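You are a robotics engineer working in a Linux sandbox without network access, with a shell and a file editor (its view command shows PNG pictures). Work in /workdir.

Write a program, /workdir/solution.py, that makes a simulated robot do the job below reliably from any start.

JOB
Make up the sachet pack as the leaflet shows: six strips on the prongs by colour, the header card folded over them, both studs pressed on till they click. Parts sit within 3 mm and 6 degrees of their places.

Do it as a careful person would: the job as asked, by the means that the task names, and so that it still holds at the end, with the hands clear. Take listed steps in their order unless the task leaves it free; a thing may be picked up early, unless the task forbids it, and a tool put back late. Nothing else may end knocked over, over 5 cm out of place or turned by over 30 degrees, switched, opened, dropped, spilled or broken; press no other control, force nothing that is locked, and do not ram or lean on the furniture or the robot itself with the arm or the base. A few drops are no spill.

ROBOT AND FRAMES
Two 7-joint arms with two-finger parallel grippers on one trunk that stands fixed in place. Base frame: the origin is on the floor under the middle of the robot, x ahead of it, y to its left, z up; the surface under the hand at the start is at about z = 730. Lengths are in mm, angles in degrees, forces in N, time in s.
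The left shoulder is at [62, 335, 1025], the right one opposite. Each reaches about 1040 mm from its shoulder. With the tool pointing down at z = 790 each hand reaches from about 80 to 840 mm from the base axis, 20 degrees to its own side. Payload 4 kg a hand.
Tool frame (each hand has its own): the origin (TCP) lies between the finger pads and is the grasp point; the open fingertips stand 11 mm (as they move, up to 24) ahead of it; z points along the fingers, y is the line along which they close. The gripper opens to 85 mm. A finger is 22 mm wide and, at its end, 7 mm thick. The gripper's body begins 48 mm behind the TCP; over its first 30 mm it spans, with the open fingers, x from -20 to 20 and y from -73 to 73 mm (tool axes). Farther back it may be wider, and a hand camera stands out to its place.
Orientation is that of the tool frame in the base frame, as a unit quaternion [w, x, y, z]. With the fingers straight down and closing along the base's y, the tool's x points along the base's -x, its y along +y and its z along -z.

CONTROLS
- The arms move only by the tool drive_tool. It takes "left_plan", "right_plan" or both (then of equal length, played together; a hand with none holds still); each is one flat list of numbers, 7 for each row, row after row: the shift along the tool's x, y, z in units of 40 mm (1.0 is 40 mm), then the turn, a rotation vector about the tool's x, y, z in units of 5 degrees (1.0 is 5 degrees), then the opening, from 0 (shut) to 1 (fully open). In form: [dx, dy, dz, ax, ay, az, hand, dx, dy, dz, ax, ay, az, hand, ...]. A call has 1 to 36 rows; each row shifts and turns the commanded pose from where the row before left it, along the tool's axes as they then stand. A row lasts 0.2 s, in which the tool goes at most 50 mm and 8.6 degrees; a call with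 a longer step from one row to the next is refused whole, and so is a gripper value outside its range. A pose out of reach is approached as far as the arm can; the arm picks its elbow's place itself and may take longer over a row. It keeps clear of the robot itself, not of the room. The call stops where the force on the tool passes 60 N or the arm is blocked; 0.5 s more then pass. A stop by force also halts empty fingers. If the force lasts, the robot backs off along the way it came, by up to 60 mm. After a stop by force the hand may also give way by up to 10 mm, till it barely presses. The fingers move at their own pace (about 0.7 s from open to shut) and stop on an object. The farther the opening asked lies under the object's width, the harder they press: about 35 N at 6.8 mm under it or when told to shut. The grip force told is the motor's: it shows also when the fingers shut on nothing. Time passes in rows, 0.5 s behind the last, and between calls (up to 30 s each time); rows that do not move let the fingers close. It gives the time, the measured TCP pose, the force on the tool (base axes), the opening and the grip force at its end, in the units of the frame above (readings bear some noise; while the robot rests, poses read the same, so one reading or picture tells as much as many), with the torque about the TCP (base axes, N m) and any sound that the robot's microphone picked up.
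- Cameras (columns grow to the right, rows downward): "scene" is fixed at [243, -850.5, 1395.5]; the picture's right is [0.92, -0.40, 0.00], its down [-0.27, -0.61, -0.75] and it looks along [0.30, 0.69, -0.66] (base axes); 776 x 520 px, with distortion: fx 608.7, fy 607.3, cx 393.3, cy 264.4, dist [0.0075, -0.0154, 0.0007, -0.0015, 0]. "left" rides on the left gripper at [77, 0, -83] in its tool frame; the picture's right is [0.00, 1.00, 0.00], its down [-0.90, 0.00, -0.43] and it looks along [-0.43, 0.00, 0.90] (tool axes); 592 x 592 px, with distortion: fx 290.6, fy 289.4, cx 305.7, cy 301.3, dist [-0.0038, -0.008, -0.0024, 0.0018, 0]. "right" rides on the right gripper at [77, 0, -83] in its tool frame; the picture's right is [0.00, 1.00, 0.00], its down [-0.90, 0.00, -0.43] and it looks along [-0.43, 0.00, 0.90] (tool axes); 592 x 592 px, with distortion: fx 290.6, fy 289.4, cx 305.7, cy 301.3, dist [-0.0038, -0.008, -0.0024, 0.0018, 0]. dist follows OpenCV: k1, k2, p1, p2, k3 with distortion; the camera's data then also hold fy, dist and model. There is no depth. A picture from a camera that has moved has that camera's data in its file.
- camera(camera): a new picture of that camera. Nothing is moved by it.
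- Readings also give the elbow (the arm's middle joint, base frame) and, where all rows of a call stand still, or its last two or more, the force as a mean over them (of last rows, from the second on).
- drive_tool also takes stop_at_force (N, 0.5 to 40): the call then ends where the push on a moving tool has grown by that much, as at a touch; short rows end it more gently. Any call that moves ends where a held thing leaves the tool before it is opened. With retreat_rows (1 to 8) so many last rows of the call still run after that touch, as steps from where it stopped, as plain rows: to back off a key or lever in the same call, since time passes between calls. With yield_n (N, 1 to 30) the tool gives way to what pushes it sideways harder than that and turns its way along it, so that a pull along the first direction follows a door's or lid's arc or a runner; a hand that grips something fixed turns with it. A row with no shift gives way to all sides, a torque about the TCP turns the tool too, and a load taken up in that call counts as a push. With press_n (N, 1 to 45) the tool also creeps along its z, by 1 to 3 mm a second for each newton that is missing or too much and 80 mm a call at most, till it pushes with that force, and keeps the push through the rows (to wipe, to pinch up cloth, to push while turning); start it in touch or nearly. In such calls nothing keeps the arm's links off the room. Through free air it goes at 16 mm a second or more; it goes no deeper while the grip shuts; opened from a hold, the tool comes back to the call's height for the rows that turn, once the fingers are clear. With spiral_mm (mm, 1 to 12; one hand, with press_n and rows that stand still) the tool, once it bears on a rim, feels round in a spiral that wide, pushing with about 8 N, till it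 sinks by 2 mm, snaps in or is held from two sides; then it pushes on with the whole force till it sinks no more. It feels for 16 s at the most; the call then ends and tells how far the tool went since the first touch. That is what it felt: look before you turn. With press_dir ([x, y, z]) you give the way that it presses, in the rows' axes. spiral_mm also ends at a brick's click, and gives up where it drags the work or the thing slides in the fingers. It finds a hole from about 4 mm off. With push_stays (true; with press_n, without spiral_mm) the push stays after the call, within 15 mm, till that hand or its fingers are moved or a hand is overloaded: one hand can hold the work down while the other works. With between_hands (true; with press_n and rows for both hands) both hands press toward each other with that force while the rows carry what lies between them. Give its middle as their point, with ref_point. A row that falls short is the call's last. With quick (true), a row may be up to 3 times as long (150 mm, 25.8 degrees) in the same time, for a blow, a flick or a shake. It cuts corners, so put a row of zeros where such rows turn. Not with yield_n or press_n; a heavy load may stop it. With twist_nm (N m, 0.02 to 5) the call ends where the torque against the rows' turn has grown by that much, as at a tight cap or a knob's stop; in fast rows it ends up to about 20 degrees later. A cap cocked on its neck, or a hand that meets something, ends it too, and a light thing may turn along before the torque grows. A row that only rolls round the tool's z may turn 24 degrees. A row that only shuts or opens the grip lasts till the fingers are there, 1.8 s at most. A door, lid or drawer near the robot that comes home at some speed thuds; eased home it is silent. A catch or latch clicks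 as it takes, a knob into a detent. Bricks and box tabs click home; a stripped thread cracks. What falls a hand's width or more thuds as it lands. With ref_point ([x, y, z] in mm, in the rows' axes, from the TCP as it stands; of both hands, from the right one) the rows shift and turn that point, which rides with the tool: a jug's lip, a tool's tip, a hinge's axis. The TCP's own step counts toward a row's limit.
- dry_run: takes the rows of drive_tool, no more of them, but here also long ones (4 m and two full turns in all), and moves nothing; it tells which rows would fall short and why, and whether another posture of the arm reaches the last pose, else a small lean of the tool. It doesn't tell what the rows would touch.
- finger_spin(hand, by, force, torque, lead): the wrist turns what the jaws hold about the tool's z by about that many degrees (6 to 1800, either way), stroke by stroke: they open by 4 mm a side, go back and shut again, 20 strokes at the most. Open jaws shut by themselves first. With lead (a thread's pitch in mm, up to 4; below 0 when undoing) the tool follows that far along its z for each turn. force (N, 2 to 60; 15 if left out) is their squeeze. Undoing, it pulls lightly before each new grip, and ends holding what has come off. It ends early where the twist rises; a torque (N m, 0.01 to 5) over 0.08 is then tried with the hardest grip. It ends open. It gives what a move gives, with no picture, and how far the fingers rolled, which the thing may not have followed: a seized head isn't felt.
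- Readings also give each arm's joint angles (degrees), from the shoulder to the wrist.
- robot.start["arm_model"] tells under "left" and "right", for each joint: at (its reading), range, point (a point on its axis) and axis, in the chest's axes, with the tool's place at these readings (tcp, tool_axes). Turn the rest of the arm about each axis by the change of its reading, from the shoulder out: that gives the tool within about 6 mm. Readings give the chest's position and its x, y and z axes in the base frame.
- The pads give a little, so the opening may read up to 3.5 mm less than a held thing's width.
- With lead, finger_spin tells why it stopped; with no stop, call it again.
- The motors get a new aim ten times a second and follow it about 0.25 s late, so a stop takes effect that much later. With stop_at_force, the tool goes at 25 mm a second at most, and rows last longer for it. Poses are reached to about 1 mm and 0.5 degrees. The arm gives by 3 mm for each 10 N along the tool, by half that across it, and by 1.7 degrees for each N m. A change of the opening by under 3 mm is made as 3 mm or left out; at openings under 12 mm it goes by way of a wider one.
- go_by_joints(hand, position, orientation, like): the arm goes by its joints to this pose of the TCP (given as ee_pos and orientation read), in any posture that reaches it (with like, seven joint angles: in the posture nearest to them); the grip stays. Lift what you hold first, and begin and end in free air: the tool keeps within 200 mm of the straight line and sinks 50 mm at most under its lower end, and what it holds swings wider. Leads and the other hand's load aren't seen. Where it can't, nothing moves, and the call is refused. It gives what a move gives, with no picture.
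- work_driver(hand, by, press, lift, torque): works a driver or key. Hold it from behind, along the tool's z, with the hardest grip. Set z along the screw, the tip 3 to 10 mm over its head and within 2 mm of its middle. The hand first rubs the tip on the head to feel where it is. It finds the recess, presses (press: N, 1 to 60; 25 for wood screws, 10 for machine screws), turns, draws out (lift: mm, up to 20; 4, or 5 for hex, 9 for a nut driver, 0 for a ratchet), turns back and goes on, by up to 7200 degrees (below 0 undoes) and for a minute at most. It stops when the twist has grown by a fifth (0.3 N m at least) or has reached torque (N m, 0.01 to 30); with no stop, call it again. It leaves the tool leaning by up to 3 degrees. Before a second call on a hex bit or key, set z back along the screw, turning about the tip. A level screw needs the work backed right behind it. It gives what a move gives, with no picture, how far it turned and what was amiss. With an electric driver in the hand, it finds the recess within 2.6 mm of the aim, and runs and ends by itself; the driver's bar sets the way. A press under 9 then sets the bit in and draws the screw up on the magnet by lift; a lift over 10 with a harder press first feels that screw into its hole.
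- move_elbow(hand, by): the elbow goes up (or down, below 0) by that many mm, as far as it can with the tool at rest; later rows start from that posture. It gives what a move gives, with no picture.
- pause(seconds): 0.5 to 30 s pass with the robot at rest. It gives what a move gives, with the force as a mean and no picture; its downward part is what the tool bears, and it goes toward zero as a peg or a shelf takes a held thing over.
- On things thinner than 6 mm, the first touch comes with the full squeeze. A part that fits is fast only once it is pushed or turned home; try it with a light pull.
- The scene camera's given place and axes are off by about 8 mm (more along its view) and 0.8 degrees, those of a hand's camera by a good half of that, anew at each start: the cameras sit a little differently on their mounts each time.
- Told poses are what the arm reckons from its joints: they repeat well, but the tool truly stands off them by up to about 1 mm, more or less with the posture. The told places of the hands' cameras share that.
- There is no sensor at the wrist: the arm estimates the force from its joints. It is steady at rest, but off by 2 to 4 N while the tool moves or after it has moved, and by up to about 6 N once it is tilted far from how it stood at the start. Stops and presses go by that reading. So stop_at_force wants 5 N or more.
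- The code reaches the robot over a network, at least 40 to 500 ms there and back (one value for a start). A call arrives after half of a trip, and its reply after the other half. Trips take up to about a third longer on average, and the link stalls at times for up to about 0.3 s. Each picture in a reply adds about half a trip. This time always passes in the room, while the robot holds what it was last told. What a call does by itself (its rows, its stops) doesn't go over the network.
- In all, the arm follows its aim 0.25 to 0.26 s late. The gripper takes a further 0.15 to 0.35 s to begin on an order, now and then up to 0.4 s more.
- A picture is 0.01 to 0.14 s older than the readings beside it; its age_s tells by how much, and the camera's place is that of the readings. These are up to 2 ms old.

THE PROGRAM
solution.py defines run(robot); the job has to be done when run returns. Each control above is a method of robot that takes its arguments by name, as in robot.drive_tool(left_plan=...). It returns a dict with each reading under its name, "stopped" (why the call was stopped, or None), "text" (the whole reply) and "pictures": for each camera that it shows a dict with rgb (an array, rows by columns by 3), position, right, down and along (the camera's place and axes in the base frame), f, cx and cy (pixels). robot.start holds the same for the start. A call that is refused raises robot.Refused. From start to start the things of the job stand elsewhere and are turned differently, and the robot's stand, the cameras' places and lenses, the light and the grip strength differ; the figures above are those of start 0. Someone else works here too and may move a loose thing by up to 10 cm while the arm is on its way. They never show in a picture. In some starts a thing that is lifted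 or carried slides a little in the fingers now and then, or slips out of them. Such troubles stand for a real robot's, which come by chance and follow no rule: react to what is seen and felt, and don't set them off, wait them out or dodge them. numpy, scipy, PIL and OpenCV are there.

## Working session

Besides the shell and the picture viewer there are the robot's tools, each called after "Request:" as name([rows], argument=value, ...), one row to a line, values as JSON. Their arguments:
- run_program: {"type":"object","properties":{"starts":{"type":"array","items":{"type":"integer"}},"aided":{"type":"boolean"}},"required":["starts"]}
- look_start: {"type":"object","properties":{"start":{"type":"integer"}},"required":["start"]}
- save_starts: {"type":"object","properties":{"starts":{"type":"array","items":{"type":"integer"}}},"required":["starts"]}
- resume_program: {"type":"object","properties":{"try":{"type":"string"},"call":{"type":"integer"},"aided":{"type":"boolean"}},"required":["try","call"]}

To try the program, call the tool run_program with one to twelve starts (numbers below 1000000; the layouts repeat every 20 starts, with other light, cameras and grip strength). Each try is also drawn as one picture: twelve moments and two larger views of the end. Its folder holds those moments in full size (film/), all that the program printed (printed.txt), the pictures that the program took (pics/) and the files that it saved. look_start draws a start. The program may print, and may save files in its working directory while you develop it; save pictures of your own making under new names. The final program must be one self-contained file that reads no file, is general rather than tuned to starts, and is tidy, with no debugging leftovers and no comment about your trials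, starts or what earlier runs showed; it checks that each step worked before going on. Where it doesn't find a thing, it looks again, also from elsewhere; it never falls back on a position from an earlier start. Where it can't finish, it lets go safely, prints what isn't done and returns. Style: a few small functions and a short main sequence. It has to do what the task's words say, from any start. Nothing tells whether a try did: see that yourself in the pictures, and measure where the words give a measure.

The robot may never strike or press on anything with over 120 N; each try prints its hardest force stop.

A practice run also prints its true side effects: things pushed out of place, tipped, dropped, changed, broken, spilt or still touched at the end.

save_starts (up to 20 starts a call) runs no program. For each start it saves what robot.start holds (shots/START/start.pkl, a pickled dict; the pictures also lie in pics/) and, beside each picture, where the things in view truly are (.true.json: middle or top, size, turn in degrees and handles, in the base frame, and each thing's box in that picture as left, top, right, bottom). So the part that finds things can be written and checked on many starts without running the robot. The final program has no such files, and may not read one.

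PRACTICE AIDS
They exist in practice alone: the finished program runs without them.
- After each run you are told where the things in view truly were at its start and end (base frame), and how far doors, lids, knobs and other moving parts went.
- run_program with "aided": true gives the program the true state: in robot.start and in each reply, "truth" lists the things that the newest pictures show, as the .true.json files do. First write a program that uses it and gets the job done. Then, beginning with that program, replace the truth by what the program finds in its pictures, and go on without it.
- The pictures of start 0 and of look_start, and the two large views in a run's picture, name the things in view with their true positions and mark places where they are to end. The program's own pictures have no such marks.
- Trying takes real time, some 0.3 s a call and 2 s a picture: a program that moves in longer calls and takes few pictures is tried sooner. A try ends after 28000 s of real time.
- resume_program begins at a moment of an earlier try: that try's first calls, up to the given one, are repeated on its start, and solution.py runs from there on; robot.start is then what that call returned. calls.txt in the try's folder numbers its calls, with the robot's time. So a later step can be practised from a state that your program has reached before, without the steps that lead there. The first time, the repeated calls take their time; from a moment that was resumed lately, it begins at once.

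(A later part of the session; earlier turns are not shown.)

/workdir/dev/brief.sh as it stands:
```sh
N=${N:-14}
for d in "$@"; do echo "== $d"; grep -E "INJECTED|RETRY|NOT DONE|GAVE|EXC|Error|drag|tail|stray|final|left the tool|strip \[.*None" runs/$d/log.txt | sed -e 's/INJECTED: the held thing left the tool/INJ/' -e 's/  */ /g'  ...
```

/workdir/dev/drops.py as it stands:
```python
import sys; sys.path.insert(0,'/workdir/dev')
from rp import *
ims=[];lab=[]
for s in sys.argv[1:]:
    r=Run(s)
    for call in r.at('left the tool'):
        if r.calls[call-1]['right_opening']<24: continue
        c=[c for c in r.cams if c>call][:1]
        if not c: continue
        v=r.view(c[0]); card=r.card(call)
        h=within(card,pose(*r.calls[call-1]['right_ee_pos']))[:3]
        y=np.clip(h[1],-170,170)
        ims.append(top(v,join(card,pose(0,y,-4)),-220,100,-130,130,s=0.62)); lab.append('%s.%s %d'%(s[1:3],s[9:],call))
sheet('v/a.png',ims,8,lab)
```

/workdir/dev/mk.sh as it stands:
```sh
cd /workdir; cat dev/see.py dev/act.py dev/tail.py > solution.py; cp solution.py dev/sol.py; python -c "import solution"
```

Request:
run_program(starts=[1,2,3,4,5,6], aided=true)

```text
start 1: the program ran to its end; ended at 532 s after 397 calls; force stops 0; side effects: none; picture: runs/027_start1/film.png
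truly, at the start (base frame, mm): pepper strip middle [450.0, -105.0, 754.0], turned -90.0 degrees; pepper strip middle [450.0, -423.0, 754.0], turned -90.0 degrees; turmeric strip middle [450.0, -37.0, 754.0], turned -90.0 degrees; turmeric strip middle [450.0, -491.0, 754.0], turned -90.0 degrees; chilli strip middle [450.0, 31.0, 754.0], turned -90.0 degrees; chilli strip middle [450.0, -355.0, 754.0], turned -90.0 degrees; fastener stud middle [545.0, -147.0, 746.0], turned 171.0 degrees; fastener stud middle [542.0, -300.0, 746.0], turned -173.0 degrees; header card middle [476.0, -230.0, 764.0], turned -90.0 degrees; second sachet of the first chilli strip middle [402.0, 31.0, 754.0], turned to 0.0 degrees (shut -60.0, open 60.0); second sachet of the other chilli strip middle [402.0, -355.0, 754.0], turned to 0.0 degrees (shut -60.0, open 60.0); third sachet of the first chilli strip middle [362.0, 31.0, 754.0], turned to -0.0 degrees (shut -60.0, open 60.0); header card spine middle [501.0, -230.0, 755.0], turned to -0.0 degrees (shut 90.0, open 0.0); third sachet of the other chilli strip middle [362.0, -355.0, 754.0], turned to -0.0 degrees (shut -60.0, open 60.0); header card front middle [526.0, -230.0, 755.0], turned to -0.0 degrees (shut 90.0, open 0.0); second sachet of the other pepper strip middle [402.0, -423.0, 754.0], turned to 0.0 degrees (shut -60.0, open 60.0)
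truly, at the end (base frame, mm): pepper strip middle [460.0, -205.0, 757.0], turned -89.0 degrees; pepper strip middle [460.0, -257.0, 757.0], turned -89.0 degrees; turmeric strip middle [462.0, -205.0, 761.0], turned -89.0 degrees; turmeric strip middle [461.0, -257.0, 761.0], turned -89.0 degrees; chilli strip middle [461.0, -205.0, 765.0], turned -89.0 degrees; chilli strip middle [462.0, -257.0, 765.0], turned -89.0 degrees; fastener stud middle [480.0, -204.0, 776.0], turned 170.0 degrees; fastener stud middle [480.0, -256.0, 776.0], turned -164.0 degrees; second sachet of the other chilli strip middle [413.0, -257.0, 765.0], turned to 0.0 degrees (shut -60.0, open 60.0); header card front middle [477.0, -230.0, 769.0], turned to 92.1 degrees (shut 90.0, open 0.0); second sachet of the first chilli strip middle [413.0, -206.0, 765.0], turned to 0.0 degrees (shut -60.0, open 60.0); second sachet of the other turmeric strip middle [413.0, -257.0, 761.0], turned to 0.0 degrees (shut -60.0, open 60.0); third sachet of the other chilli strip middle [373.0, -258.0, 765.0], turned to -0.0 degrees (shut -60.0, open 60.0); second sachet of the first turmeric strip middle [413.0, -205.0, 761.0], turned to 0.0 degrees (shut -60.0, open 60.0); second sachet of the other pepper strip middle [412.0, -257.0, 757.0], turned to 0.0 degrees (shut -60.0, open 60.0); third sachet of the first chilli strip middle [373.0, -206.0, 765.0], turned to -0.0 degrees (shut -60.0, open 60.0)
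truly, parts that move: second sachet of the first chilli strip turns from -60 (shut) to 60 (open) degrees: 0 at the start, -6.8 to 57.6 on the way, 0 at the end; second sachet of the other chilli strip turns from -60 (shut) to 60 (open) degrees: 0 at the start, -0.6 to 58.4 on the way, 0 at the end; third sachet of the first chilli strip turns from -60 (shut) to 60 (open) degrees: -0 at the start, -9.8 to 16 on the way, -0 at the end; header card spine turns from 90 (shut) to 0 (open) degrees: -0 at the start, -0 to 97.5 on the way, 86.9 at the end; third sachet of the other chilli strip turns from -60 (shut) to 60 (open) degrees: -0 at the start, -9.5 to 16.3 on the way, -0 at the end; header card front turns from 90 (shut) to 0 (open) degrees: -0 at the start, -0 to 98.5 on the way, 92.1 at the end; second sachet of the other pepper strip turns from -60 (shut) to 60 (open) degrees: 0 at the start, -0.4 to 57.3 on the way, 0 at the end; kitchen scale tare button slides from 0 (shut) to 2 (open) mm: -0 at the start, -0 to -0 on the way, -0 at the end
retries 10 injected 8

start 2: the program ran to its end; ended at 982 s after 653 calls; force stops 0; side effects: none; picture: runs/027_start2/film.png
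truly, at the start (base frame, mm): pepper strip middle [450.0, -105.0, 754.0], turned -90.0 degrees; pepper strip middle [450.0, -423.0, 754.0], turned -90.0 degrees; turmeric strip middle [450.0, -37.0, 754.0], turned -90.0 degrees; turmeric strip middle [450.0, -491.0, 754.0], turned -90.0 degrees; chilli strip middle [450.0, 31.0, 754.0], turned -90.0 degrees; chilli strip middle [450.0, -355.0, 754.0], turned -90.0 degrees; fastener stud middle [547.0, -106.0, 746.0], turned -56.0 degrees; fastener stud middle [528.0, -307.0, 746.0], turned 30.0 degrees; header card front middle [526.0, -230.0, 755.0], turned to -0.0 degrees (shut 90.0, open 0.0); header card middle [476.0, -230.0, 764.0], turned -90.0 degrees; header card spine middle [501.0, -230.0, 755.0], turned to -0.0 degrees (shut 90.0, open 0.0); second sachet of the other chilli strip middle [402.0, -355.0, 754.0], turned to 0.0 degrees (shut -60.0, open 60.0); second sachet of the other pepper strip middle [402.0, -423.0, 754.0], turned to 0.0 degrees (shut -60.0, open 60.0); sachet pack leaflet middle [739.0, -182.0, 863.0], turned -81.0 degrees; third sachet of the other chilli strip middle [362.0, -355.0, 754.0], turned to -0.0 degrees (shut -60.0, open 60.0); sachet pack work board middle [405.0, -230.0, 744.0], turned -90.0 degrees
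truly, at the end (base frame, mm): pepper strip middle [459.0, -204.0, 757.0], turned -90.0 degrees; pepper strip middle [461.0, -260.0, 765.0], turned -68.0 degrees; turmeric strip middle [459.0, -204.0, 761.0], turned -90.0 degrees; turmeric strip middle [461.0, -263.0, 768.0], turned -63.0 degrees; chilli strip middle [459.0, -204.0, 765.0], turned -90.0 degrees; chilli strip middle [411.0, -259.0, 764.0], turned -91.0 degrees; fastener stud middle [547.0, -106.0, 746.0], turned -56.0 degrees; fastener stud middle [536.0, -307.0, 746.0], turned 31.0 degrees; second sachet of the first chilli strip middle [411.0, -204.0, 765.0], turned to 0.0 degrees (shut -60.0, open 60.0); second sachet of the first turmeric strip middle [411.0, -204.0, 761.0], turned to 0.0 degrees (shut -60.0, open 60.0); third sachet of the first chilli strip middle [371.0, -204.0, 765.0], turned to -0.0 degrees (shut -60.0, open 60.0); header card middle [476.0, -230.0, 764.0], turned -90.0 degrees; second sachet of the other turmeric strip middle [418.0, -279.0, 756.0], turned to -6.6 degrees (shut -60.0, open 60.0); second sachet of the first pepper strip middle [411.0, -204.0, 757.0], turned to 0.0 degrees (shut -60.0, open 60.0); third sachet of the first turmeric strip middle [371.0, -204.0, 761.0], turned to -0.0 degrees (shut -60.0, open 60.0); second sachet of the other chilli strip middle [364.0, -258.0, 758.0], turned to -9.2 degrees (shut -60.0, open 60.0)
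truly, parts that move: header card front turns from 90 (shut) to 0 (open) degrees: -0 at the start, -0 to -0 on the way, -0 at the end; header card spine turns from 90 (shut) to 0 (open) degrees: -0 at the start, -0 to 0.1 on the way, 0.1 at the end; second sachet of the other chilli strip turns from -60 (shut) to 60 (open) degrees: 0 at the start, -19.8 to 59.9 on the way, -9.2 at the end; second sachet of the other pepper strip turns from -60 (shut) to 60 (open) degrees: 0 at the start, -8.1 to 57.5 on the way, -6.8 at the end; third sachet of the other chilli strip turns from -60 (shut) to 60 (open) degrees: -0 at the start, -10 to 23.8 on the way, -7.6 at the end; kitchen scale tare button slides from 0 (shut) to 2 (open) mm: -0 at the start, -0 to -0 on the way, -0 at the end; second sachet of the first pepper strip turns from -60 (shut) to 60 (open) degrees: 0 at the start, -0.2 to 57.6 on the way, 0 at the end; third sachet of the first pepper strip turns from -60 (shut) to 60 (open) degrees: -0 at the start, -9.6 to 16.1 on the way, -0 at the end
Stopped, as a strip is not in its place. Not done: lining up the chilli, the fold with the first stud, the second stud, the last check
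retries 28 injected 3

start 3: the program ran to its end; ended at 526 s after 322 calls; force stops 0; side effects: none; picture: runs/027_start3/film.png
truly, at the start (base frame, mm): pepper strip middle [450.0, -105.0, 754.0], turned -90.0 degrees; pepper strip middle [450.0, -423.0, 754.0], turned -90.0 degrees; turmeric strip middle [450.0, -37.0, 754.0], turned -90.0 degrees; turmeric strip middle [450.0, -491.0, 754.0], turned -90.0 degrees; chilli strip middle [450.0, 31.0, 754.0], turned -90.0 degrees; chilli strip middle [450.0, -355.0, 754.0], turned -90.0 degrees; fastener stud middle [557.0, -64.0, 746.0], turned -53.0 degrees; fastener stud middle [566.0, -301.0, 746.0], turned -44.0 degrees; second sachet of the other chilli strip middle [402.0, -355.0, 754.0], turned to 0.0 degrees (shut -60.0, open 60.0); second sachet of the other pepper strip middle [402.0, -423.0, 754.0], turned to 0.0 degrees (shut -60.0, open 60.0); header card middle [476.0, -230.0, 764.0], turned -90.0 degrees; header card spine middle [501.0, -230.0, 755.0], turned to -0.0 degrees (shut 90.0, open 0.0); third sachet of the other chilli strip middle [362.0, -355.0, 754.0], turned to -0.0 degrees (shut -60.0, open 60.0); header card front middle [526.0, -230.0, 755.0], turned to -0.0 degrees (shut 90.0, open 0.0); third sachet of the other pepper strip middle [362.0, -423.0, 754.0], turned to -0.0 degrees (shut -60.0, open 60.0); second sachet of the other turmeric strip middle [402.0, -491.0, 754.0], turned to 0.0 degrees (shut -60.0, open 60.0)
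truly, at the end (base frame, mm): pepper strip middle [460.0, -204.0, 757.0], turned -90.0 degrees; pepper strip middle [461.0, -255.0, 757.0], turned -90.0 degrees; turmeric strip middle [461.0, -203.0, 761.0], turned -90.0 degrees; turmeric strip middle [461.0, -255.0, 761.0], turned -90.0 degrees; chilli strip middle [461.0, -203.0, 765.0], turned -90.0 degrees; chilli strip middle [461.0, -255.0, 765.0], turned -90.0 degrees; fastener stud middle [480.0, -204.0, 776.0], turned -54.0 degrees; fastener stud middle [480.0, -256.0, 776.0], turned -44.0 degrees; second sachet of the other chilli strip middle [413.0, -256.0, 765.0], turned to 0.0 degrees (shut -60.0, open 60.0); header card front middle [477.0, -230.0, 769.0], turned to 91.0 degrees (shut 90.0, open 0.0); second sachet of the other turmeric strip middle [413.0, -255.0, 761.0], turned to 0.0 degrees (shut -60.0, open 60.0); second sachet of the first chilli strip middle [413.0, -203.0, 765.0], turned to 0.0 degrees (shut -60.0, open 60.0); third sachet of the other chilli strip middle [373.0, -256.0, 765.0], turned to -0.0 degrees (shut -60.0, open 60.0); second sachet of the first turmeric strip middle [413.0, -203.0, 761.0], turned to 0.0 degrees (shut -60.0, open 60.0); second sachet of the other pepper strip middle [412.0, -255.0, 757.0], turned to 0.0 degrees (shut -60.0, open 60.0); third sachet of the other turmeric strip middle [373.0, -256.0, 761.0], turned to -0.0 degrees (shut -60.0, open 60.0)
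truly, parts that move: second sachet of the other chilli strip turns from -60 (shut) to 60 (open) degrees: 0 at the start, -1.7 to 58.3 on the way, 0 at the end; second sachet of the other pepper strip turns from -60 (shut) to 60 (open) degrees: 0 at the start, -0.2 to 57.6 on the way, 0 at the end; header card spine turns from 90 (shut) to 0 (open) degrees: -0 at the start, -0 to 97.5 on the way, 88 at the end; third sachet of the other chilli strip turns from -60 (shut) to 60 (open) degrees: -0 at the start, -9.1 to 16.3 on the way, -0 at the end; header card front turns from 90 (shut) to 0 (open) degrees: -0 at the start, -0 to 97 on the way, 91 at the end; third sachet of the other pepper strip turns from -60 (shut) to 60 (open) degrees: -0 at the start, -9.1 to 16 on the way, -0 at the end; second sachet of the other turmeric strip turns from -60 (shut) to 60 (open) degrees: 0 at the start, -1.7 to 57.7 on the way, 0 at the end; kitchen scale tare button slides from 0 (shut) to 2 (open) mm: -0 at the start, -0 to -0 on the way, -0 at the end
retries 5 injected 5

start 4: the program ran to its end; ended at 538 s after 372 calls; force stops 0; side effects: none; picture: runs/027_start4/film.png
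truly, at the start (base frame, mm): pepper strip middle [450.0, -55.0, 754.0], turned -90.0 degrees; pepper strip middle [450.0, -373.0, 754.0], turned -90.0 degrees; turmeric strip middle [450.0, 13.0, 754.0], turned -90.0 degrees; turmeric strip middle [450.0, -441.0, 754.0], turned -90.0 degrees; chilli strip middle [450.0, 81.0, 754.0], turned -90.0 degrees; chilli strip middle [450.0, -305.0, 754.0], turned -90.0 degrees; fastener stud middle [530.0, -61.0, 746.0], turned 168.0 degrees; fastener stud middle [563.0, -294.0, 746.0], turned 14.0 degrees; second sachet of the first chilli strip middle [402.0, 81.0, 754.0], turned to 0.0 degrees (shut -60.0, open 60.0); second sachet of the first turmeric strip middle [402.0, 13.0, 754.0], turned to 0.0 degrees (shut -60.0, open 60.0); third sachet of the first chilli strip middle [362.0, 81.0, 754.0], turned to -0.0 degrees (shut -60.0, open 60.0); third sachet of the first turmeric strip middle [362.0, 13.0, 754.0], turned to -0.0 degrees (shut -60.0, open 60.0); last sachet of the first chilli strip middle [322.0, 81.0, 754.0], turned to 0.0 degrees (shut -60.0, open 60.0); second sachet of the first pepper strip middle [402.0, -55.0, 754.0], turned to 0.0 degrees (shut -60.0, open 60.0); header card middle [476.0, -180.0, 764.0], turned -90.0 degrees; last sachet of the first turmeric strip middle [322.0, 13.0, 754.0], turned to 0.0 degrees (shut -60.0, open 60.0)
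truly, at the end (base frame, mm): pepper strip middle [461.0, -153.0, 757.0], turned -91.0 degrees; pepper strip middle [461.0, -205.0, 757.0], turned -90.0 degrees; turmeric strip middle [462.0, -153.0, 761.0], turned -91.0 degrees; turmeric strip middle [461.0, -205.0, 761.0], turned -90.0 degrees; chilli strip middle [461.0, -153.0, 765.0], turned -93.0 degrees; chilli strip middle [461.0, -205.0, 765.0], turned -90.0 degrees; fastener stud middle [480.0, -154.0, 776.0], turned 168.0 degrees; fastener stud middle [480.0, -206.0, 776.0], turned 13.0 degrees; second sachet of the other chilli strip middle [413.0, -205.0, 765.0], turned to 0.0 degrees (shut -60.0, open 60.0); second sachet of the other turmeric strip middle [413.0, -205.0, 761.0], turned to 0.0 degrees (shut -60.0, open 60.0); header card front middle [476.0, -180.0, 769.0], turned to 89.4 degrees (shut 90.0, open 0.0); third sachet of the other chilli strip middle [373.0, -205.0, 765.0], turned to -0.0 degrees (shut -60.0, open 60.0); second sachet of the other pepper strip middle [413.0, -205.0, 757.0], turned to 0.0 degrees (shut -60.0, open 60.0); third sachet of the other turmeric strip middle [373.0, -205.0, 761.0], turned to -0.0 degrees (shut -60.0, open 60.0); third sachet of the other pepper strip middle [373.0, -204.0, 757.0], turned to -0.0 degrees (shut -60.0, open 60.0); second sachet of the first chilli strip middle [413.0, -151.0, 765.0], turned to 0.0 degrees (shut -60.0, open 60.0)
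truly, parts that move: second sachet of the first chilli strip turns from -60 (shut) to 60 (open) degrees: 0 at the start, -7.4 to 60 on the way, 0 at the end; second sachet of the first turmeric strip turns from -60 (shut) to 60 (open) degrees: 0 at the start, -6.7 to 57.8 on the way, 0 at the end; third sachet of the first chilli strip turns from -60 (shut) to 60 (open) degrees: -0 at the start, -9.7 to 18.6 on the way, -0 at the end; third sachet of the first turmeric strip turns from -60 (shut) to 60 (open) degrees: -0 at the start, -9.6 to 16.1 on the way, -0 at the end; last sachet of the first chilli strip turns from -60 (shut) to 60 (open) degrees: 0 at the start, 0 to 3.8 on the way, 3.3 at the end; second sachet of the first pepper strip turns from -60 (shut) to 60 (open) degrees: 0 at the start, -3.2 to 57.5 on the way, 0 at the end; last sachet of the first turmeric strip turns from -60 (shut) to 60 (open) degrees: 0 at the start, 0 to 3.3 on the way, 0 at the end; kitchen scale tare button slides from 0 (shut) to 2 (open) mm: -0 at the start, -0 to -0 on the way, -0 at the end
retries 7 injected 7

start 5: the program ran to its end; ended at 477 s after 295 calls; force stops 0; side effects: none; picture: runs/027_start5/film.png
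truly, at the start (base frame, mm): pepper strip middle [450.0, -55.0, 754.0], turned -90.0 degrees; pepper strip middle [450.0, -373.0, 754.0], turned -90.0 degrees; turmeric strip middle [450.0, 13.0, 754.0], turned -90.0 degrees; turmeric strip middle [450.0, -441.0, 754.0], turned -90.0 degrees; chilli strip middle [450.0, 81.0, 754.0], turned -90.0 degrees; chilli strip middle [450.0, -305.0, 754.0], turned -90.0 degrees; fastener stud middle [577.0, -22.0, 746.0], turned 102.0 degrees; fastener stud middle [495.0, -255.0, 746.0], turned 151.0 degrees; second sachet of the first chilli strip middle [402.0, 81.0, 754.0], turned to 0.0 degrees (shut -60.0, open 60.0); third sachet of the first chilli strip middle [362.0, 81.0, 754.0], turned to -0.0 degrees (shut -60.0, open 60.0); header card middle [476.0, -180.0, 764.0], turned -90.0 degrees; second sachet of the first turmeric strip middle [402.0, 13.0, 754.0], turned to 0.0 degrees (shut -60.0, open 60.0); header card spine middle [501.0, -180.0, 755.0], turned to -0.0 degrees (shut 90.0, open 0.0); last sachet of the first chilli strip middle [322.0, 81.0, 754.0], turned to 0.0 degrees (shut -60.0, open 60.0); third sachet of the first turmeric strip middle [362.0, 13.0, 754.0], turned to -0.0 degrees (shut -60.0, open 60.0); header card front middle [526.0, -180.0, 755.0], turned to -0.0 degrees (shut 90.0, open 0.0)
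truly, at the end (base frame, mm): pepper strip middle [462.0, -154.0, 757.0], turned -90.0 degrees; pepper strip middle [461.0, -206.0, 757.0], turned -89.0 degrees; turmeric strip middle [461.0, -153.0, 761.0], turned -90.0 degrees; turmeric strip middle [462.0, -206.0, 761.0], turned -90.0 degrees; chilli strip middle [461.0, -153.0, 765.0], turned -90.0 degrees; chilli strip middle [461.0, -206.0, 765.0], turned -90.0 degrees; fastener stud middle [480.0, -154.0, 776.0], turned 104.0 degrees; fastener stud middle [480.0, -206.0, 776.0], turned -139.0 degrees; second sachet of the other chilli strip middle [413.0, -206.0, 765.0], turned to 0.0 degrees (shut -60.0, open 60.0); second sachet of the other turmeric strip middle [413.0, -206.0, 761.0], turned to 0.0 degrees (shut -60.0, open 60.0); header card front middle [476.0, -180.0, 769.0], turned to 89.0 degrees (shut 90.0, open 0.0); third sachet of the other chilli strip middle [373.0, -206.0, 765.0], turned to -0.0 degrees (shut -60.0, open 60.0); second sachet of the other pepper strip middle [413.0, -206.0, 757.0], turned to 0.0 degrees (shut -60.0, open 60.0); third sachet of the other turmeric strip middle [373.0, -206.0, 761.0], turned to -0.0 degrees (shut -60.0, open 60.0); second sachet of the first chilli strip middle [413.0, -153.0, 765.0], turned to 0.0 degrees (shut -60.0, open 60.0); third sachet of the other pepper strip middle [373.0, -207.0, 757.0], turned to -0.0 degrees (shut -60.0, open 60.0)
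truly, parts that move: second sachet of the first chilli strip turns from -60 (shut) to 60 (open) degrees: 0 at the start, -5.5 to 57.7 on the way, 0 at the end; third sachet of the first chilli strip turns from -60 (shut) to 60 (open) degrees: -0 at the start, -9.6 to 16.1 on the way, -0 at the end; second sachet of the first turmeric strip turns from -60 (shut) to 60 (open) degrees: 0 at the start, -5 to 57.3 on the way, 0 at the end; header card spine turns from 90 (shut) to 0 (open) degrees: -0 at the start, -0 to 97.5 on the way, 90.1 at the end; last sachet of the first chilli strip turns from -60 (shut) to 60 (open) degrees: 0 at the start, 0 to 3.4 on the way, 3.4 at the end; third sachet of the first turmeric strip turns from -60 (shut) to 60 (open) degrees: -0 at the start, -9 to 15.9 on the way, -0 at the end; header card front turns from 90 (shut) to 0 (open) degrees: -0 at the start, -0 to 95.9 on the way, 89 at the end; kitchen scale tare button slides from 0 (shut) to 2 (open) mm: -0 at the start, -0 to -0 on the way, -0 at the end
retries 3 injected 2

start 6: the program ran to its end; ended at 477 s after 310 calls; force stops 0; side effects: none; picture: runs/027_start6/film.png
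truly, at the start (base frame, mm): pepper strip middle [450.0, -105.0, 754.0], turned -90.0 degrees; pepper strip middle [450.0, -423.0, 754.0], turned -90.0 degrees; turmeric strip middle [450.0, -37.0, 754.0], turned -90.0 degrees; turmeric strip middle [450.0, -491.0, 754.0], turned -90.0 degrees; chilli strip middle [450.0, 31.0, 754.0], turned -90.0 degrees; chilli strip middle [450.0, -355.0, 754.0], turned -90.0 degrees; fastener stud middle [546.0, -60.0, 746.0], turned 156.0 degrees; fastener stud middle [509.0, -355.0, 746.0], turned -103.0 degrees; second sachet of the first chilli strip middle [402.0, 31.0, 754.0], turned to 0.0 degrees (shut -60.0, open 60.0); third sachet of the first chilli strip middle [362.0, 31.0, 754.0], turned to -0.0 degrees (shut -60.0, open 60.0); header card middle [476.0, -230.0, 764.0], turned -90.0 degrees; second sachet of the first turmeric strip middle [402.0, -37.0, 754.0], turned to 0.0 degrees (shut -60.0, open 60.0); kitchen scale tare button middle [564.0, 395.0, 779.0], slid to -0.0 (shut 0.0, open 2.0); header card spine middle [501.0, -230.0, 755.0], turned to -0.0 degrees (shut 90.0, open 0.0); last sachet of the first chilli strip middle [322.0, 31.0, 754.0], turned to 0.0 degrees (shut -60.0, open 60.0); header card front middle [526.0, -230.0, 755.0], turned to -0.0 degrees (shut 90.0, open 0.0)
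truly, at the end (base frame, mm): pepper strip middle [460.0, -204.0, 757.0], turned -90.0 degrees; pepper strip middle [460.0, -256.0, 757.0], turned -89.0 degrees; turmeric strip middle [461.0, -203.0, 761.0], turned -90.0 degrees; turmeric strip middle [461.0, -256.0, 761.0], turned -89.0 degrees; chilli strip middle [461.0, -204.0, 765.0], turned -90.0 degrees; chilli strip middle [461.0, -256.0, 765.0], turned -90.0 degrees; fastener stud middle [480.0, -204.0, 776.0], turned 156.0 degrees; fastener stud middle [480.0, -256.0, 776.0], turned -101.0 degrees; second sachet of the other chilli strip middle [413.0, -256.0, 765.0], turned to 0.0 degrees (shut -60.0, open 60.0); header card front middle [477.0, -230.0, 769.0], turned to 90.5 degrees (shut 90.0, open 0.0); second sachet of the first chilli strip middle [413.0, -204.0, 765.0], turned to 0.0 degrees (shut -60.0, open 60.0); second sachet of the other turmeric strip middle [413.0, -256.0, 761.0], turned to 0.0 degrees (shut -60.0, open 60.0); third sachet of the other chilli strip middle [373.0, -256.0, 765.0], turned to -0.0 degrees (shut -60.0, open 60.0); second sachet of the first turmeric strip middle [413.0, -203.0, 761.0], turned to 0.0 degrees (shut -60.0, open 60.0); second sachet of the other pepper strip middle [412.0, -256.0, 757.0], turned to 0.0 degrees (shut -60.0, open 60.0); third sachet of the first chilli strip middle [373.0, -204.0, 765.0], turned to -0.0 degrees (shut -60.0, open 60.0)
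truly, parts that move: second sachet of the first chilli strip turns from -60 (shut) to 60 (open) degrees: 0 at the start, -6.7 to 58.9 on the way, 0 at the end; third sachet of the first chilli strip turns from -60 (shut) to 60 (open) degrees: -0 at the start, -9.4 to 16.6 on the way, -0 at the end; second sachet of the first turmeric strip turns from -60 (shut) to 60 (open) degrees: 0 at the start, -6.6 to 57.8 on the way, 0 at the end; kitchen scale tare button slides from 0 (shut) to 2 (open) mm: -0 at the start, -0 to -0 on the way, -0 at the end; header card spine turns from 90 (shut) to 0 (open) degrees: -0 at the start, -0 to 97.5 on the way, 88.6 at the end; last sachet of the first chilli strip turns from -60 (shut) to 60 (open) degrees: 0 at the start, 0 to 3.4 on the way, 3.3 at the end; header card front turns from 90 (shut) to 0 (open) degrees: -0 at the start, -0 to 100.6 on the way, 90.5 at the end; second sachet of the other chilli strip turns from -60 (shut) to 60 (open) degrees: 0 at the start, -0.8 to 60 on the way, 0 at the end
retries 4 injected 2
```

```bash
cd /workdir && N=30 sh dev/brief.sh 027_start2; python dev/drops.py 027_start2 027_start1 027_start4; awk '$1>=175 && $1<=330' runs/027_start2/log.txt | grep -E "strip \[|on prong|RETRY|gripped|comb" | cut -c1-100 | sed -e 's/  */ /g' | head -40
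```

```text
== 027_start2
56 *  INJ [436, -424, 907]|178 *  INJ [427, -256, 841]|195 drag [-19 -24 17 1 6 1] 36 [-44 -24 0 1 0 0 ]|196 - fingers did not get the strip|212 *  INJ [390, -255, 886]|218 strip [-13 -0 13 0 -3 -17] 0 None|221 drag [-13 -0 13 0 -3 -17] 20 [-68 -0 0 0 0 0 ]|227 tail 10 26.90|227 - fingers did not get the strip|236 - strip is no longer where it was|259 stray [-128 -14 0 0 0 0] 29 0.00|259 - fingers did not get the strip|266 strip [-41 -4 -3 1 -1 -37] 0 None|269 drag [-41 -4 -3 1 -1 -37] 25 [-68 -4 0 1 0 0 ]|275 tail 16 26.90|275 - fingers did not get the strip|282 strip [-52 -7 0 4 5 -28] 0 None|285 drag [-52 -7 0 4 5 -28] 24 [-68 -7 0 4 0 0 ]|291 tail 35 27.30|291 - fingers did not get the strip|298 strip [-51 -0 -12 0 0 0] 0 None|301 drag [-51 -0 -12 0 0 0] 12 [-68 -0 0 0 0 0 ]|307 tail 9 30.00|315 - fingers did not get the strip|322 strip [-50 -92 -8 0 0 16] 0 None|325 drag [-50 -92 -8 0 0 16] 17 [ 48 -86 0 0 0 0]|327 - fingers did not get the strip|349 - strip is not on its prong|411 RETRY a strip is not in its place|651 NOT DONE a strip is not in its place
175 gripped 30.00 0.99
178 RETRY the part slipped out of the fingers
184 strip [-18.42 -24.03 17.79 1.6 8.47 0.43] 0.66 [-34. -0. 16. -0. 0. 0.]
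186 strip [-19.36 -24.14 17.24 1.77 6.46 1.15] 0.65 [-34. 0. 16. -0. 0. 0.]
190 gripped 27.30 0.69
196 RETRY the fingers did not get the strip
203 strip [-34.26 -22.96 10. 1.97 0. 0. ] 0.83 [-34. 0. 22. 0. 0. 0.]
205 strip [-38.94 -23.47 15.97 2.26 3.56 -0.55] 0.71 [-34. 0. 16. 0. 0. -0.]
209 gripped 30.00 0.87
212 RETRY the part slipped out of the fingers
218 strip [-13.79 -0.57 13.49 0.33 -3.9 -17.69] 0.78 None
227 RETRY the fingers did not get the strip
236 RETRY the strip is no longer where it was
259 RETRY the fingers did not get the strip
266 strip [-41.22 -4.86 -3.38 1.75 -1.68 -37.94] 0.95 None
275 RETRY the fingers did not get the strip
282 strip [-52.8 -7.7 0.13 4.48 5.94 -28.86] 0.70 None
291 RETRY the fingers did not get the strip
298 strip [-51.48 -0.93 -12.21 0.31 0.27 0.21] 0.91 None
315 RETRY the fingers did not get the strip
322 strip [-50.61 -92.72 -8.26 0.7 0.94 16.19] 0.98 None
327 RETRY the fingers did not get the strip
```

View /workdir/v/a.png

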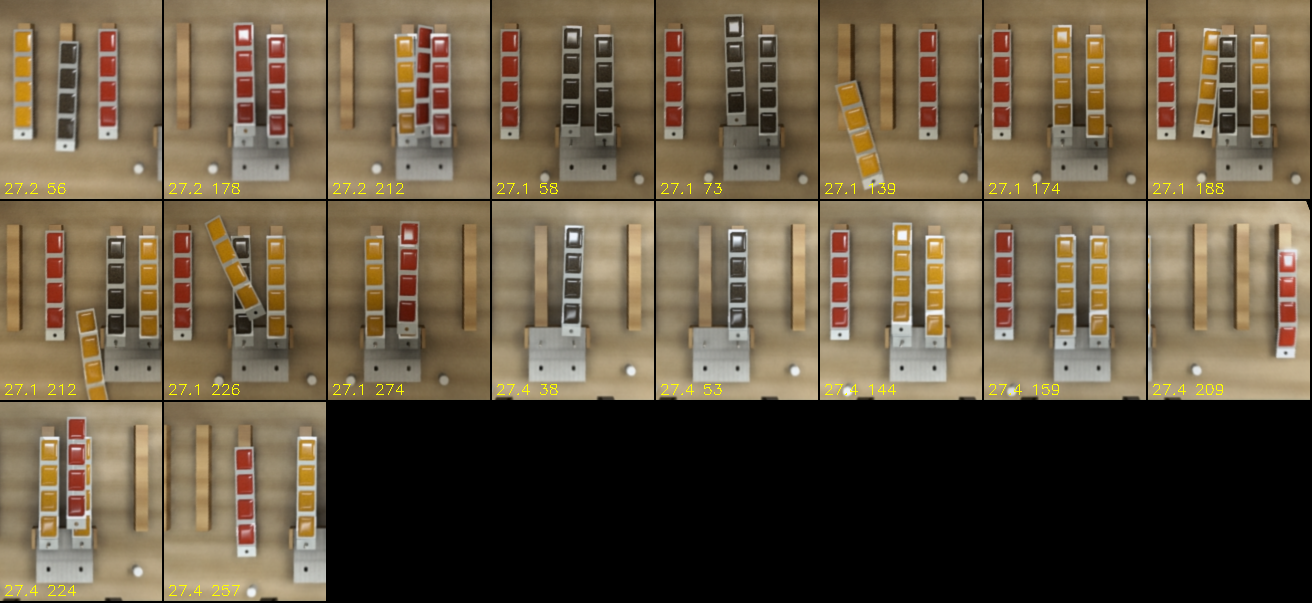

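```bash
cd /workdir && sed -i 's/^INJECT = .*/INJECT = dict(strip=0.0, stud=0.0)/' dev/tail.py && sh dev/mk.sh; cp dev/act.py dev/act_v5.py
```

```text
(no output)
```

Request:
run_program(starts=[201,202,203,204,205,206,207,208,209,212,220,230])

```text
start 201: the program ran to its end; ended at 356 s after 259 calls; force stops 0; side effects: none; picture: runs/028_start201/film.png
truly, at the start (base frame, mm): pepper strip middle [450.0, -105.0, 754.0], turned -90.0 degrees; pepper strip middle [450.0, -423.0, 754.0], turned -90.0 degrees; turmeric strip middle [450.0, -37.0, 754.0], turned -90.0 degrees; turmeric strip middle [450.0, -491.0, 754.0], turned -90.0 degrees; chilli strip middle [450.0, 31.0, 754.0], turned -90.0 degrees; chilli strip middle [450.0, -355.0, 754.0], turned -90.0 degrees; fastener stud middle [545.0, -147.0, 746.0], turned 171.0 degrees; fastener stud middle [542.0, -300.0, 746.0], turned -173.0 degrees; second sachet of the other chilli strip middle [402.0, -355.0, 754.0], turned to 0.0 degrees (shut -60.0, open 60.0); header card middle [476.0, -230.0, 764.0], turned -90.0 degrees; second sachet of the first chilli strip middle [402.0, 31.0, 754.0], turned to 0.0 degrees (shut -60.0, open 60.0); second sachet of the other pepper strip middle [402.0, -423.0, 754.0], turned to 0.0 degrees (shut -60.0, open 60.0); header card spine middle [501.0, -230.0, 755.0], turned to -0.0 degrees (shut 90.0, open 0.0); header card front middle [526.0, -230.0, 755.0], turned to -0.0 degrees (shut 90.0, open 0.0); third sachet of the first chilli strip middle [362.0, 31.0, 754.0], turned to -0.0 degrees (shut -60.0, open 60.0); third sachet of the other chilli strip middle [362.0, -355.0, 754.0], turned to -0.0 degrees (shut -60.0, open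 60.0)
truly, at the end (base frame, mm): pepper strip middle [460.0, -204.0, 757.0], turned -90.0 degrees; pepper strip middle [461.0, -256.0, 757.0], turned -90.0 degrees; turmeric strip middle [461.0, -203.0, 761.0], turned -90.0 degrees; turmeric strip middle [461.0, -256.0, 761.0], turned -90.0 degrees; chilli strip middle [461.0, -204.0, 765.0], turned -90.0 degrees; chilli strip middle [461.0, -256.0, 765.0], turned -90.0 degrees; fastener stud middle [480.0, -204.0, 776.0], turned 171.0 degrees; fastener stud middle [480.0, -256.0, 776.0], turned -172.0 degrees; second sachet of the other chilli strip middle [413.0, -256.0, 765.0], turned to 0.0 degrees (shut -60.0, open 60.0); header card front middle [477.0, -230.0, 769.0], turned to 91.3 degrees (shut 90.0, open 0.0); second sachet of the first chilli strip middle [413.0, -204.0, 765.0], turned to 0.0 degrees (shut -60.0, open 60.0); second sachet of the other turmeric strip middle [413.0, -256.0, 761.0], turned to 0.0 degrees (shut -60.0, open 60.0); third sachet of the other chilli strip middle [373.0, -256.0, 765.0], turned to -0.0 degrees (shut -60.0, open 60.0); second sachet of the first turmeric strip middle [413.0, -204.0, 761.0], turned to 0.0 degrees (shut -60.0, open 60.0); second sachet of the other pepper strip middle [413.0, -256.0, 757.0], turned to 0.0 degrees (shut -60.0, open 60.0); third sachet of the first chilli strip middle [373.0, -204.0, 765.0], turned to -0.0 degrees (shut -60.0, open 60.0)
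truly, parts that move: second sachet of the other chilli strip turns from -60 (shut) to 60 (open) degrees: 0 at the start, -0.6 to 57.4 on the way, 0 at the end; second sachet of the first chilli strip turns from -60 (shut) to 60 (open) degrees: 0 at the start, -5.9 to 57.7 on the way, 0 at the end; second sachet of the other pepper strip turns from -60 (shut) to 60 (open) degrees: 0 at the start, -0.1 to 57.9 on the way, 0 at the end; header card spine turns from 90 (shut) to 0 (open) degrees: -0 at the start, -0 to 97.5 on the way, 87.7 at the end; header card front turns from 90 (shut) to 0 (open) degrees: -0 at the start, -0 to 97.5 on the way, 91.3 at the end; third sachet of the first chilli strip turns from -60 (shut) to 60 (open) degrees: -0 at the start, -9.7 to 16 on the way, -0 at the end; third sachet of the other chilli strip turns from -60 (shut) to 60 (open) degrees: -0 at the start, -8.8 to 16 on the way, -0 at the end; kitchen scale tare button slides from 0 (shut) to 2 (open) mm: -0 at the start, -0 to -0 on the way, -0 at the end
retries 1 injected 0

start 202: the program ran to its end; ended at 376 s after 277 calls; force stops 0; side effects: none; picture: runs/028_start202/film.png
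truly, at the start (base frame, mm): pepper strip middle [450.0, -105.0, 754.0], turned -90.0 degrees; pepper strip middle [450.0, -423.0, 754.0], turned -90.0 degrees; turmeric strip middle [450.0, -37.0, 754.0], turned -90.0 degrees; turmeric strip middle [450.0, -491.0, 754.0], turned -90.0 degrees; chilli strip middle [450.0, 31.0, 754.0], turned -90.0 degrees; chilli strip middle [450.0, -355.0, 754.0], turned -90.0 degrees; fastener stud middle [547.0, -106.0, 746.0], turned -56.0 degrees; fastener stud middle [528.0, -307.0, 746.0], turned 30.0 degrees; second sachet of the other chilli strip middle [402.0, -355.0, 754.0], turned to 0.0 degrees (shut -60.0, open 60.0); second sachet of the other pepper strip middle [402.0, -423.0, 754.0], turned to 0.0 degrees (shut -60.0, open 60.0); header card middle [476.0, -230.0, 764.0], turned -90.0 degrees; header card spine middle [501.0, -230.0, 755.0], turned to -0.0 degrees (shut 90.0, open 0.0); header card front middle [526.0, -230.0, 755.0], turned to -0.0 degrees (shut 90.0, open 0.0); third sachet of the other chilli strip middle [362.0, -355.0, 754.0], turned to -0.0 degrees (shut -60.0, open 60.0); third sachet of the other pepper strip middle [362.0, -423.0, 754.0], turned to -0.0 degrees (shut -60.0, open 60.0); second sachet of the first chilli strip middle [402.0, 31.0, 754.0], turned to 0.0 degrees (shut -60.0, open 60.0)
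truly, at the end (base frame, mm): pepper strip middle [461.0, -203.0, 757.0], turned -91.0 degrees; pepper strip middle [461.0, -255.0, 757.0], turned -90.0 degrees; turmeric strip middle [461.0, -204.0, 761.0], turned -91.0 degrees; turmeric strip middle [461.0, -256.0, 761.0], turned -90.0 degrees; chilli strip middle [461.0, -203.0, 765.0], turned -92.0 degrees; chilli strip middle [461.0, -256.0, 765.0], turned -90.0 degrees; fastener stud middle [480.0, -204.0, 776.0], turned -56.0 degrees; fastener stud middle [480.0, -256.0, 776.0], turned 30.0 degrees; second sachet of the other chilli strip middle [413.0, -255.0, 765.0], turned to 0.0 degrees (shut -60.0, open 60.0); header card front middle [476.0, -230.0, 769.0], turned to 88.0 degrees (shut 90.0, open 0.0); second sachet of the other turmeric strip middle [413.0, -255.0, 761.0], turned to 0.0 degrees (shut -60.0, open 60.0); second sachet of the first chilli strip middle [413.0, -201.0, 765.0], turned to 0.0 degrees (shut -60.0, open 60.0); third sachet of the other chilli strip middle [373.0, -255.0, 765.0], turned to -0.0 degrees (shut -60.0, open 60.0); second sachet of the first turmeric strip middle [413.0, -203.0, 761.0], turned to 0.0 degrees (shut -60.0, open 60.0); second sachet of the other pepper strip middle [413.0, -256.0, 757.0], turned to 0.0 degrees (shut -60.0, open 60.0); third sachet of the other turmeric strip middle [373.0, -255.0, 761.0], turned to -0.0 degrees (shut -60.0, open 60.0)
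truly, parts that move: second sachet of the other chilli strip turns from -60 (shut) to 60 (open) degrees: 0 at the start, -1.5 to 57.4 on the way, 0 at the end; second sachet of the other pepper strip turns from -60 (shut) to 60 (open) degrees: 0 at the start, -0.3 to 58 on the way, 0 at the end; header card spine turns from 90 (shut) to 0 (open) degrees: -0 at the start, -0 to 97.5 on the way, 91 at the end; header card front turns from 90 (shut) to 0 (open) degrees: -0 at the start, -0 to 99.1 on the way, 88 at the end; third sachet of the other chilli strip turns from -60 (shut) to 60 (open) degrees: -0 at the start, -9.5 to 16 on the way, -0 at the end; third sachet of the other pepper strip turns from -60 (shut) to 60 (open) degrees: -0 at the start, -9.8 to 16.2 on the way, -0 at the end; second sachet of the first chilli strip turns from -60 (shut) to 60 (open) degrees: 0 at the start, -6.2 to 58.9 on the way, 0 at the end; second sachet of the other turmeric strip turns from -60 (shut) to 60 (open) degrees: 0 at the start, -1.5 to 57.8 on the way, 0 at the end
retries 1 injected 0

start 203: the program ran to its end; ended at 472 s after 317 calls; force stops 0; side effects: none; picture: runs/028_start203/film.png
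truly, at the start (base frame, mm): pepper strip middle [450.0, -105.0, 754.0], turned -90.0 degrees; pepper strip middle [450.0, -423.0, 754.0], turned -90.0 degrees; turmeric strip middle [450.0, -37.0, 754.0], turned -90.0 degrees; turmeric strip middle [450.0, -491.0, 754.0], turned -90.0 degrees; chilli strip middle [450.0, 31.0, 754.0], turned -90.0 degrees; chilli strip middle [450.0, -355.0, 754.0], turned -90.0 degrees; fastener stud middle [557.0, -64.0, 746.0], turned -53.0 degrees; fastener stud middle [566.0, -301.0, 746.0], turned -44.0 degrees; second sachet of the first chilli strip middle [402.0, 31.0, 754.0], turned to 0.0 degrees (shut -60.0, open 60.0); third sachet of the first chilli strip middle [362.0, 31.0, 754.0], turned to -0.0 degrees (shut -60.0, open 60.0); second sachet of the first turmeric strip middle [402.0, -37.0, 754.0], turned to 0.0 degrees (shut -60.0, open 60.0); header card middle [476.0, -230.0, 764.0], turned -90.0 degrees; last sachet of the first chilli strip middle [322.0, 31.0, 754.0], turned to 0.0 degrees (shut -60.0, open 60.0); third sachet of the first turmeric strip middle [362.0, -37.0, 754.0], turned to -0.0 degrees (shut -60.0, open 60.0); header card spine middle [501.0, -230.0, 755.0], turned to -0.0 degrees (shut 90.0, open 0.0); header card front middle [526.0, -230.0, 755.0], turned to -0.0 degrees (shut 90.0, open 0.0)
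truly, at the end (base frame, mm): pepper strip middle [460.0, -203.0, 757.0], turned -90.0 degrees; pepper strip middle [461.0, -255.0, 757.0], turned -90.0 degrees; turmeric strip middle [462.0, -203.0, 761.0], turned -90.0 degrees; turmeric strip middle [460.0, -255.0, 761.0], turned -90.0 degrees; chilli strip middle [460.0, -203.0, 765.0], turned -90.0 degrees; chilli strip middle [461.0, -255.0, 765.0], turned -90.0 degrees; fastener stud middle [480.0, -204.0, 776.0], turned -54.0 degrees; fastener stud middle [480.0, -256.0, 776.0], turned -44.0 degrees; second sachet of the other chilli strip middle [413.0, -255.0, 765.0], turned to 0.0 degrees (shut -60.0, open 60.0); header card front middle [477.0, -230.0, 769.0], turned to 90.7 degrees (shut 90.0, open 0.0); second sachet of the other turmeric strip middle [412.0, -255.0, 761.0], turned to 0.0 degrees (shut -60.0, open 60.0); second sachet of the first chilli strip middle [412.0, -202.0, 765.0], turned to 0.0 degrees (shut -60.0, open 60.0); third sachet of the other chilli strip middle [373.0, -255.0, 765.0], turned to -0.0 degrees (shut -60.0, open 60.0); second sachet of the first turmeric strip middle [413.0, -202.0, 761.0], turned to 0.0 degrees (shut -60.0, open 60.0); second sachet of the other pepper strip middle [413.0, -255.0, 757.0], turned to 0.0 degrees (shut -60.0, open 60.0); third sachet of the other turmeric strip middle [372.0, -255.0, 761.0], turned to -0.0 degrees (shut -60.0, open 60.0)
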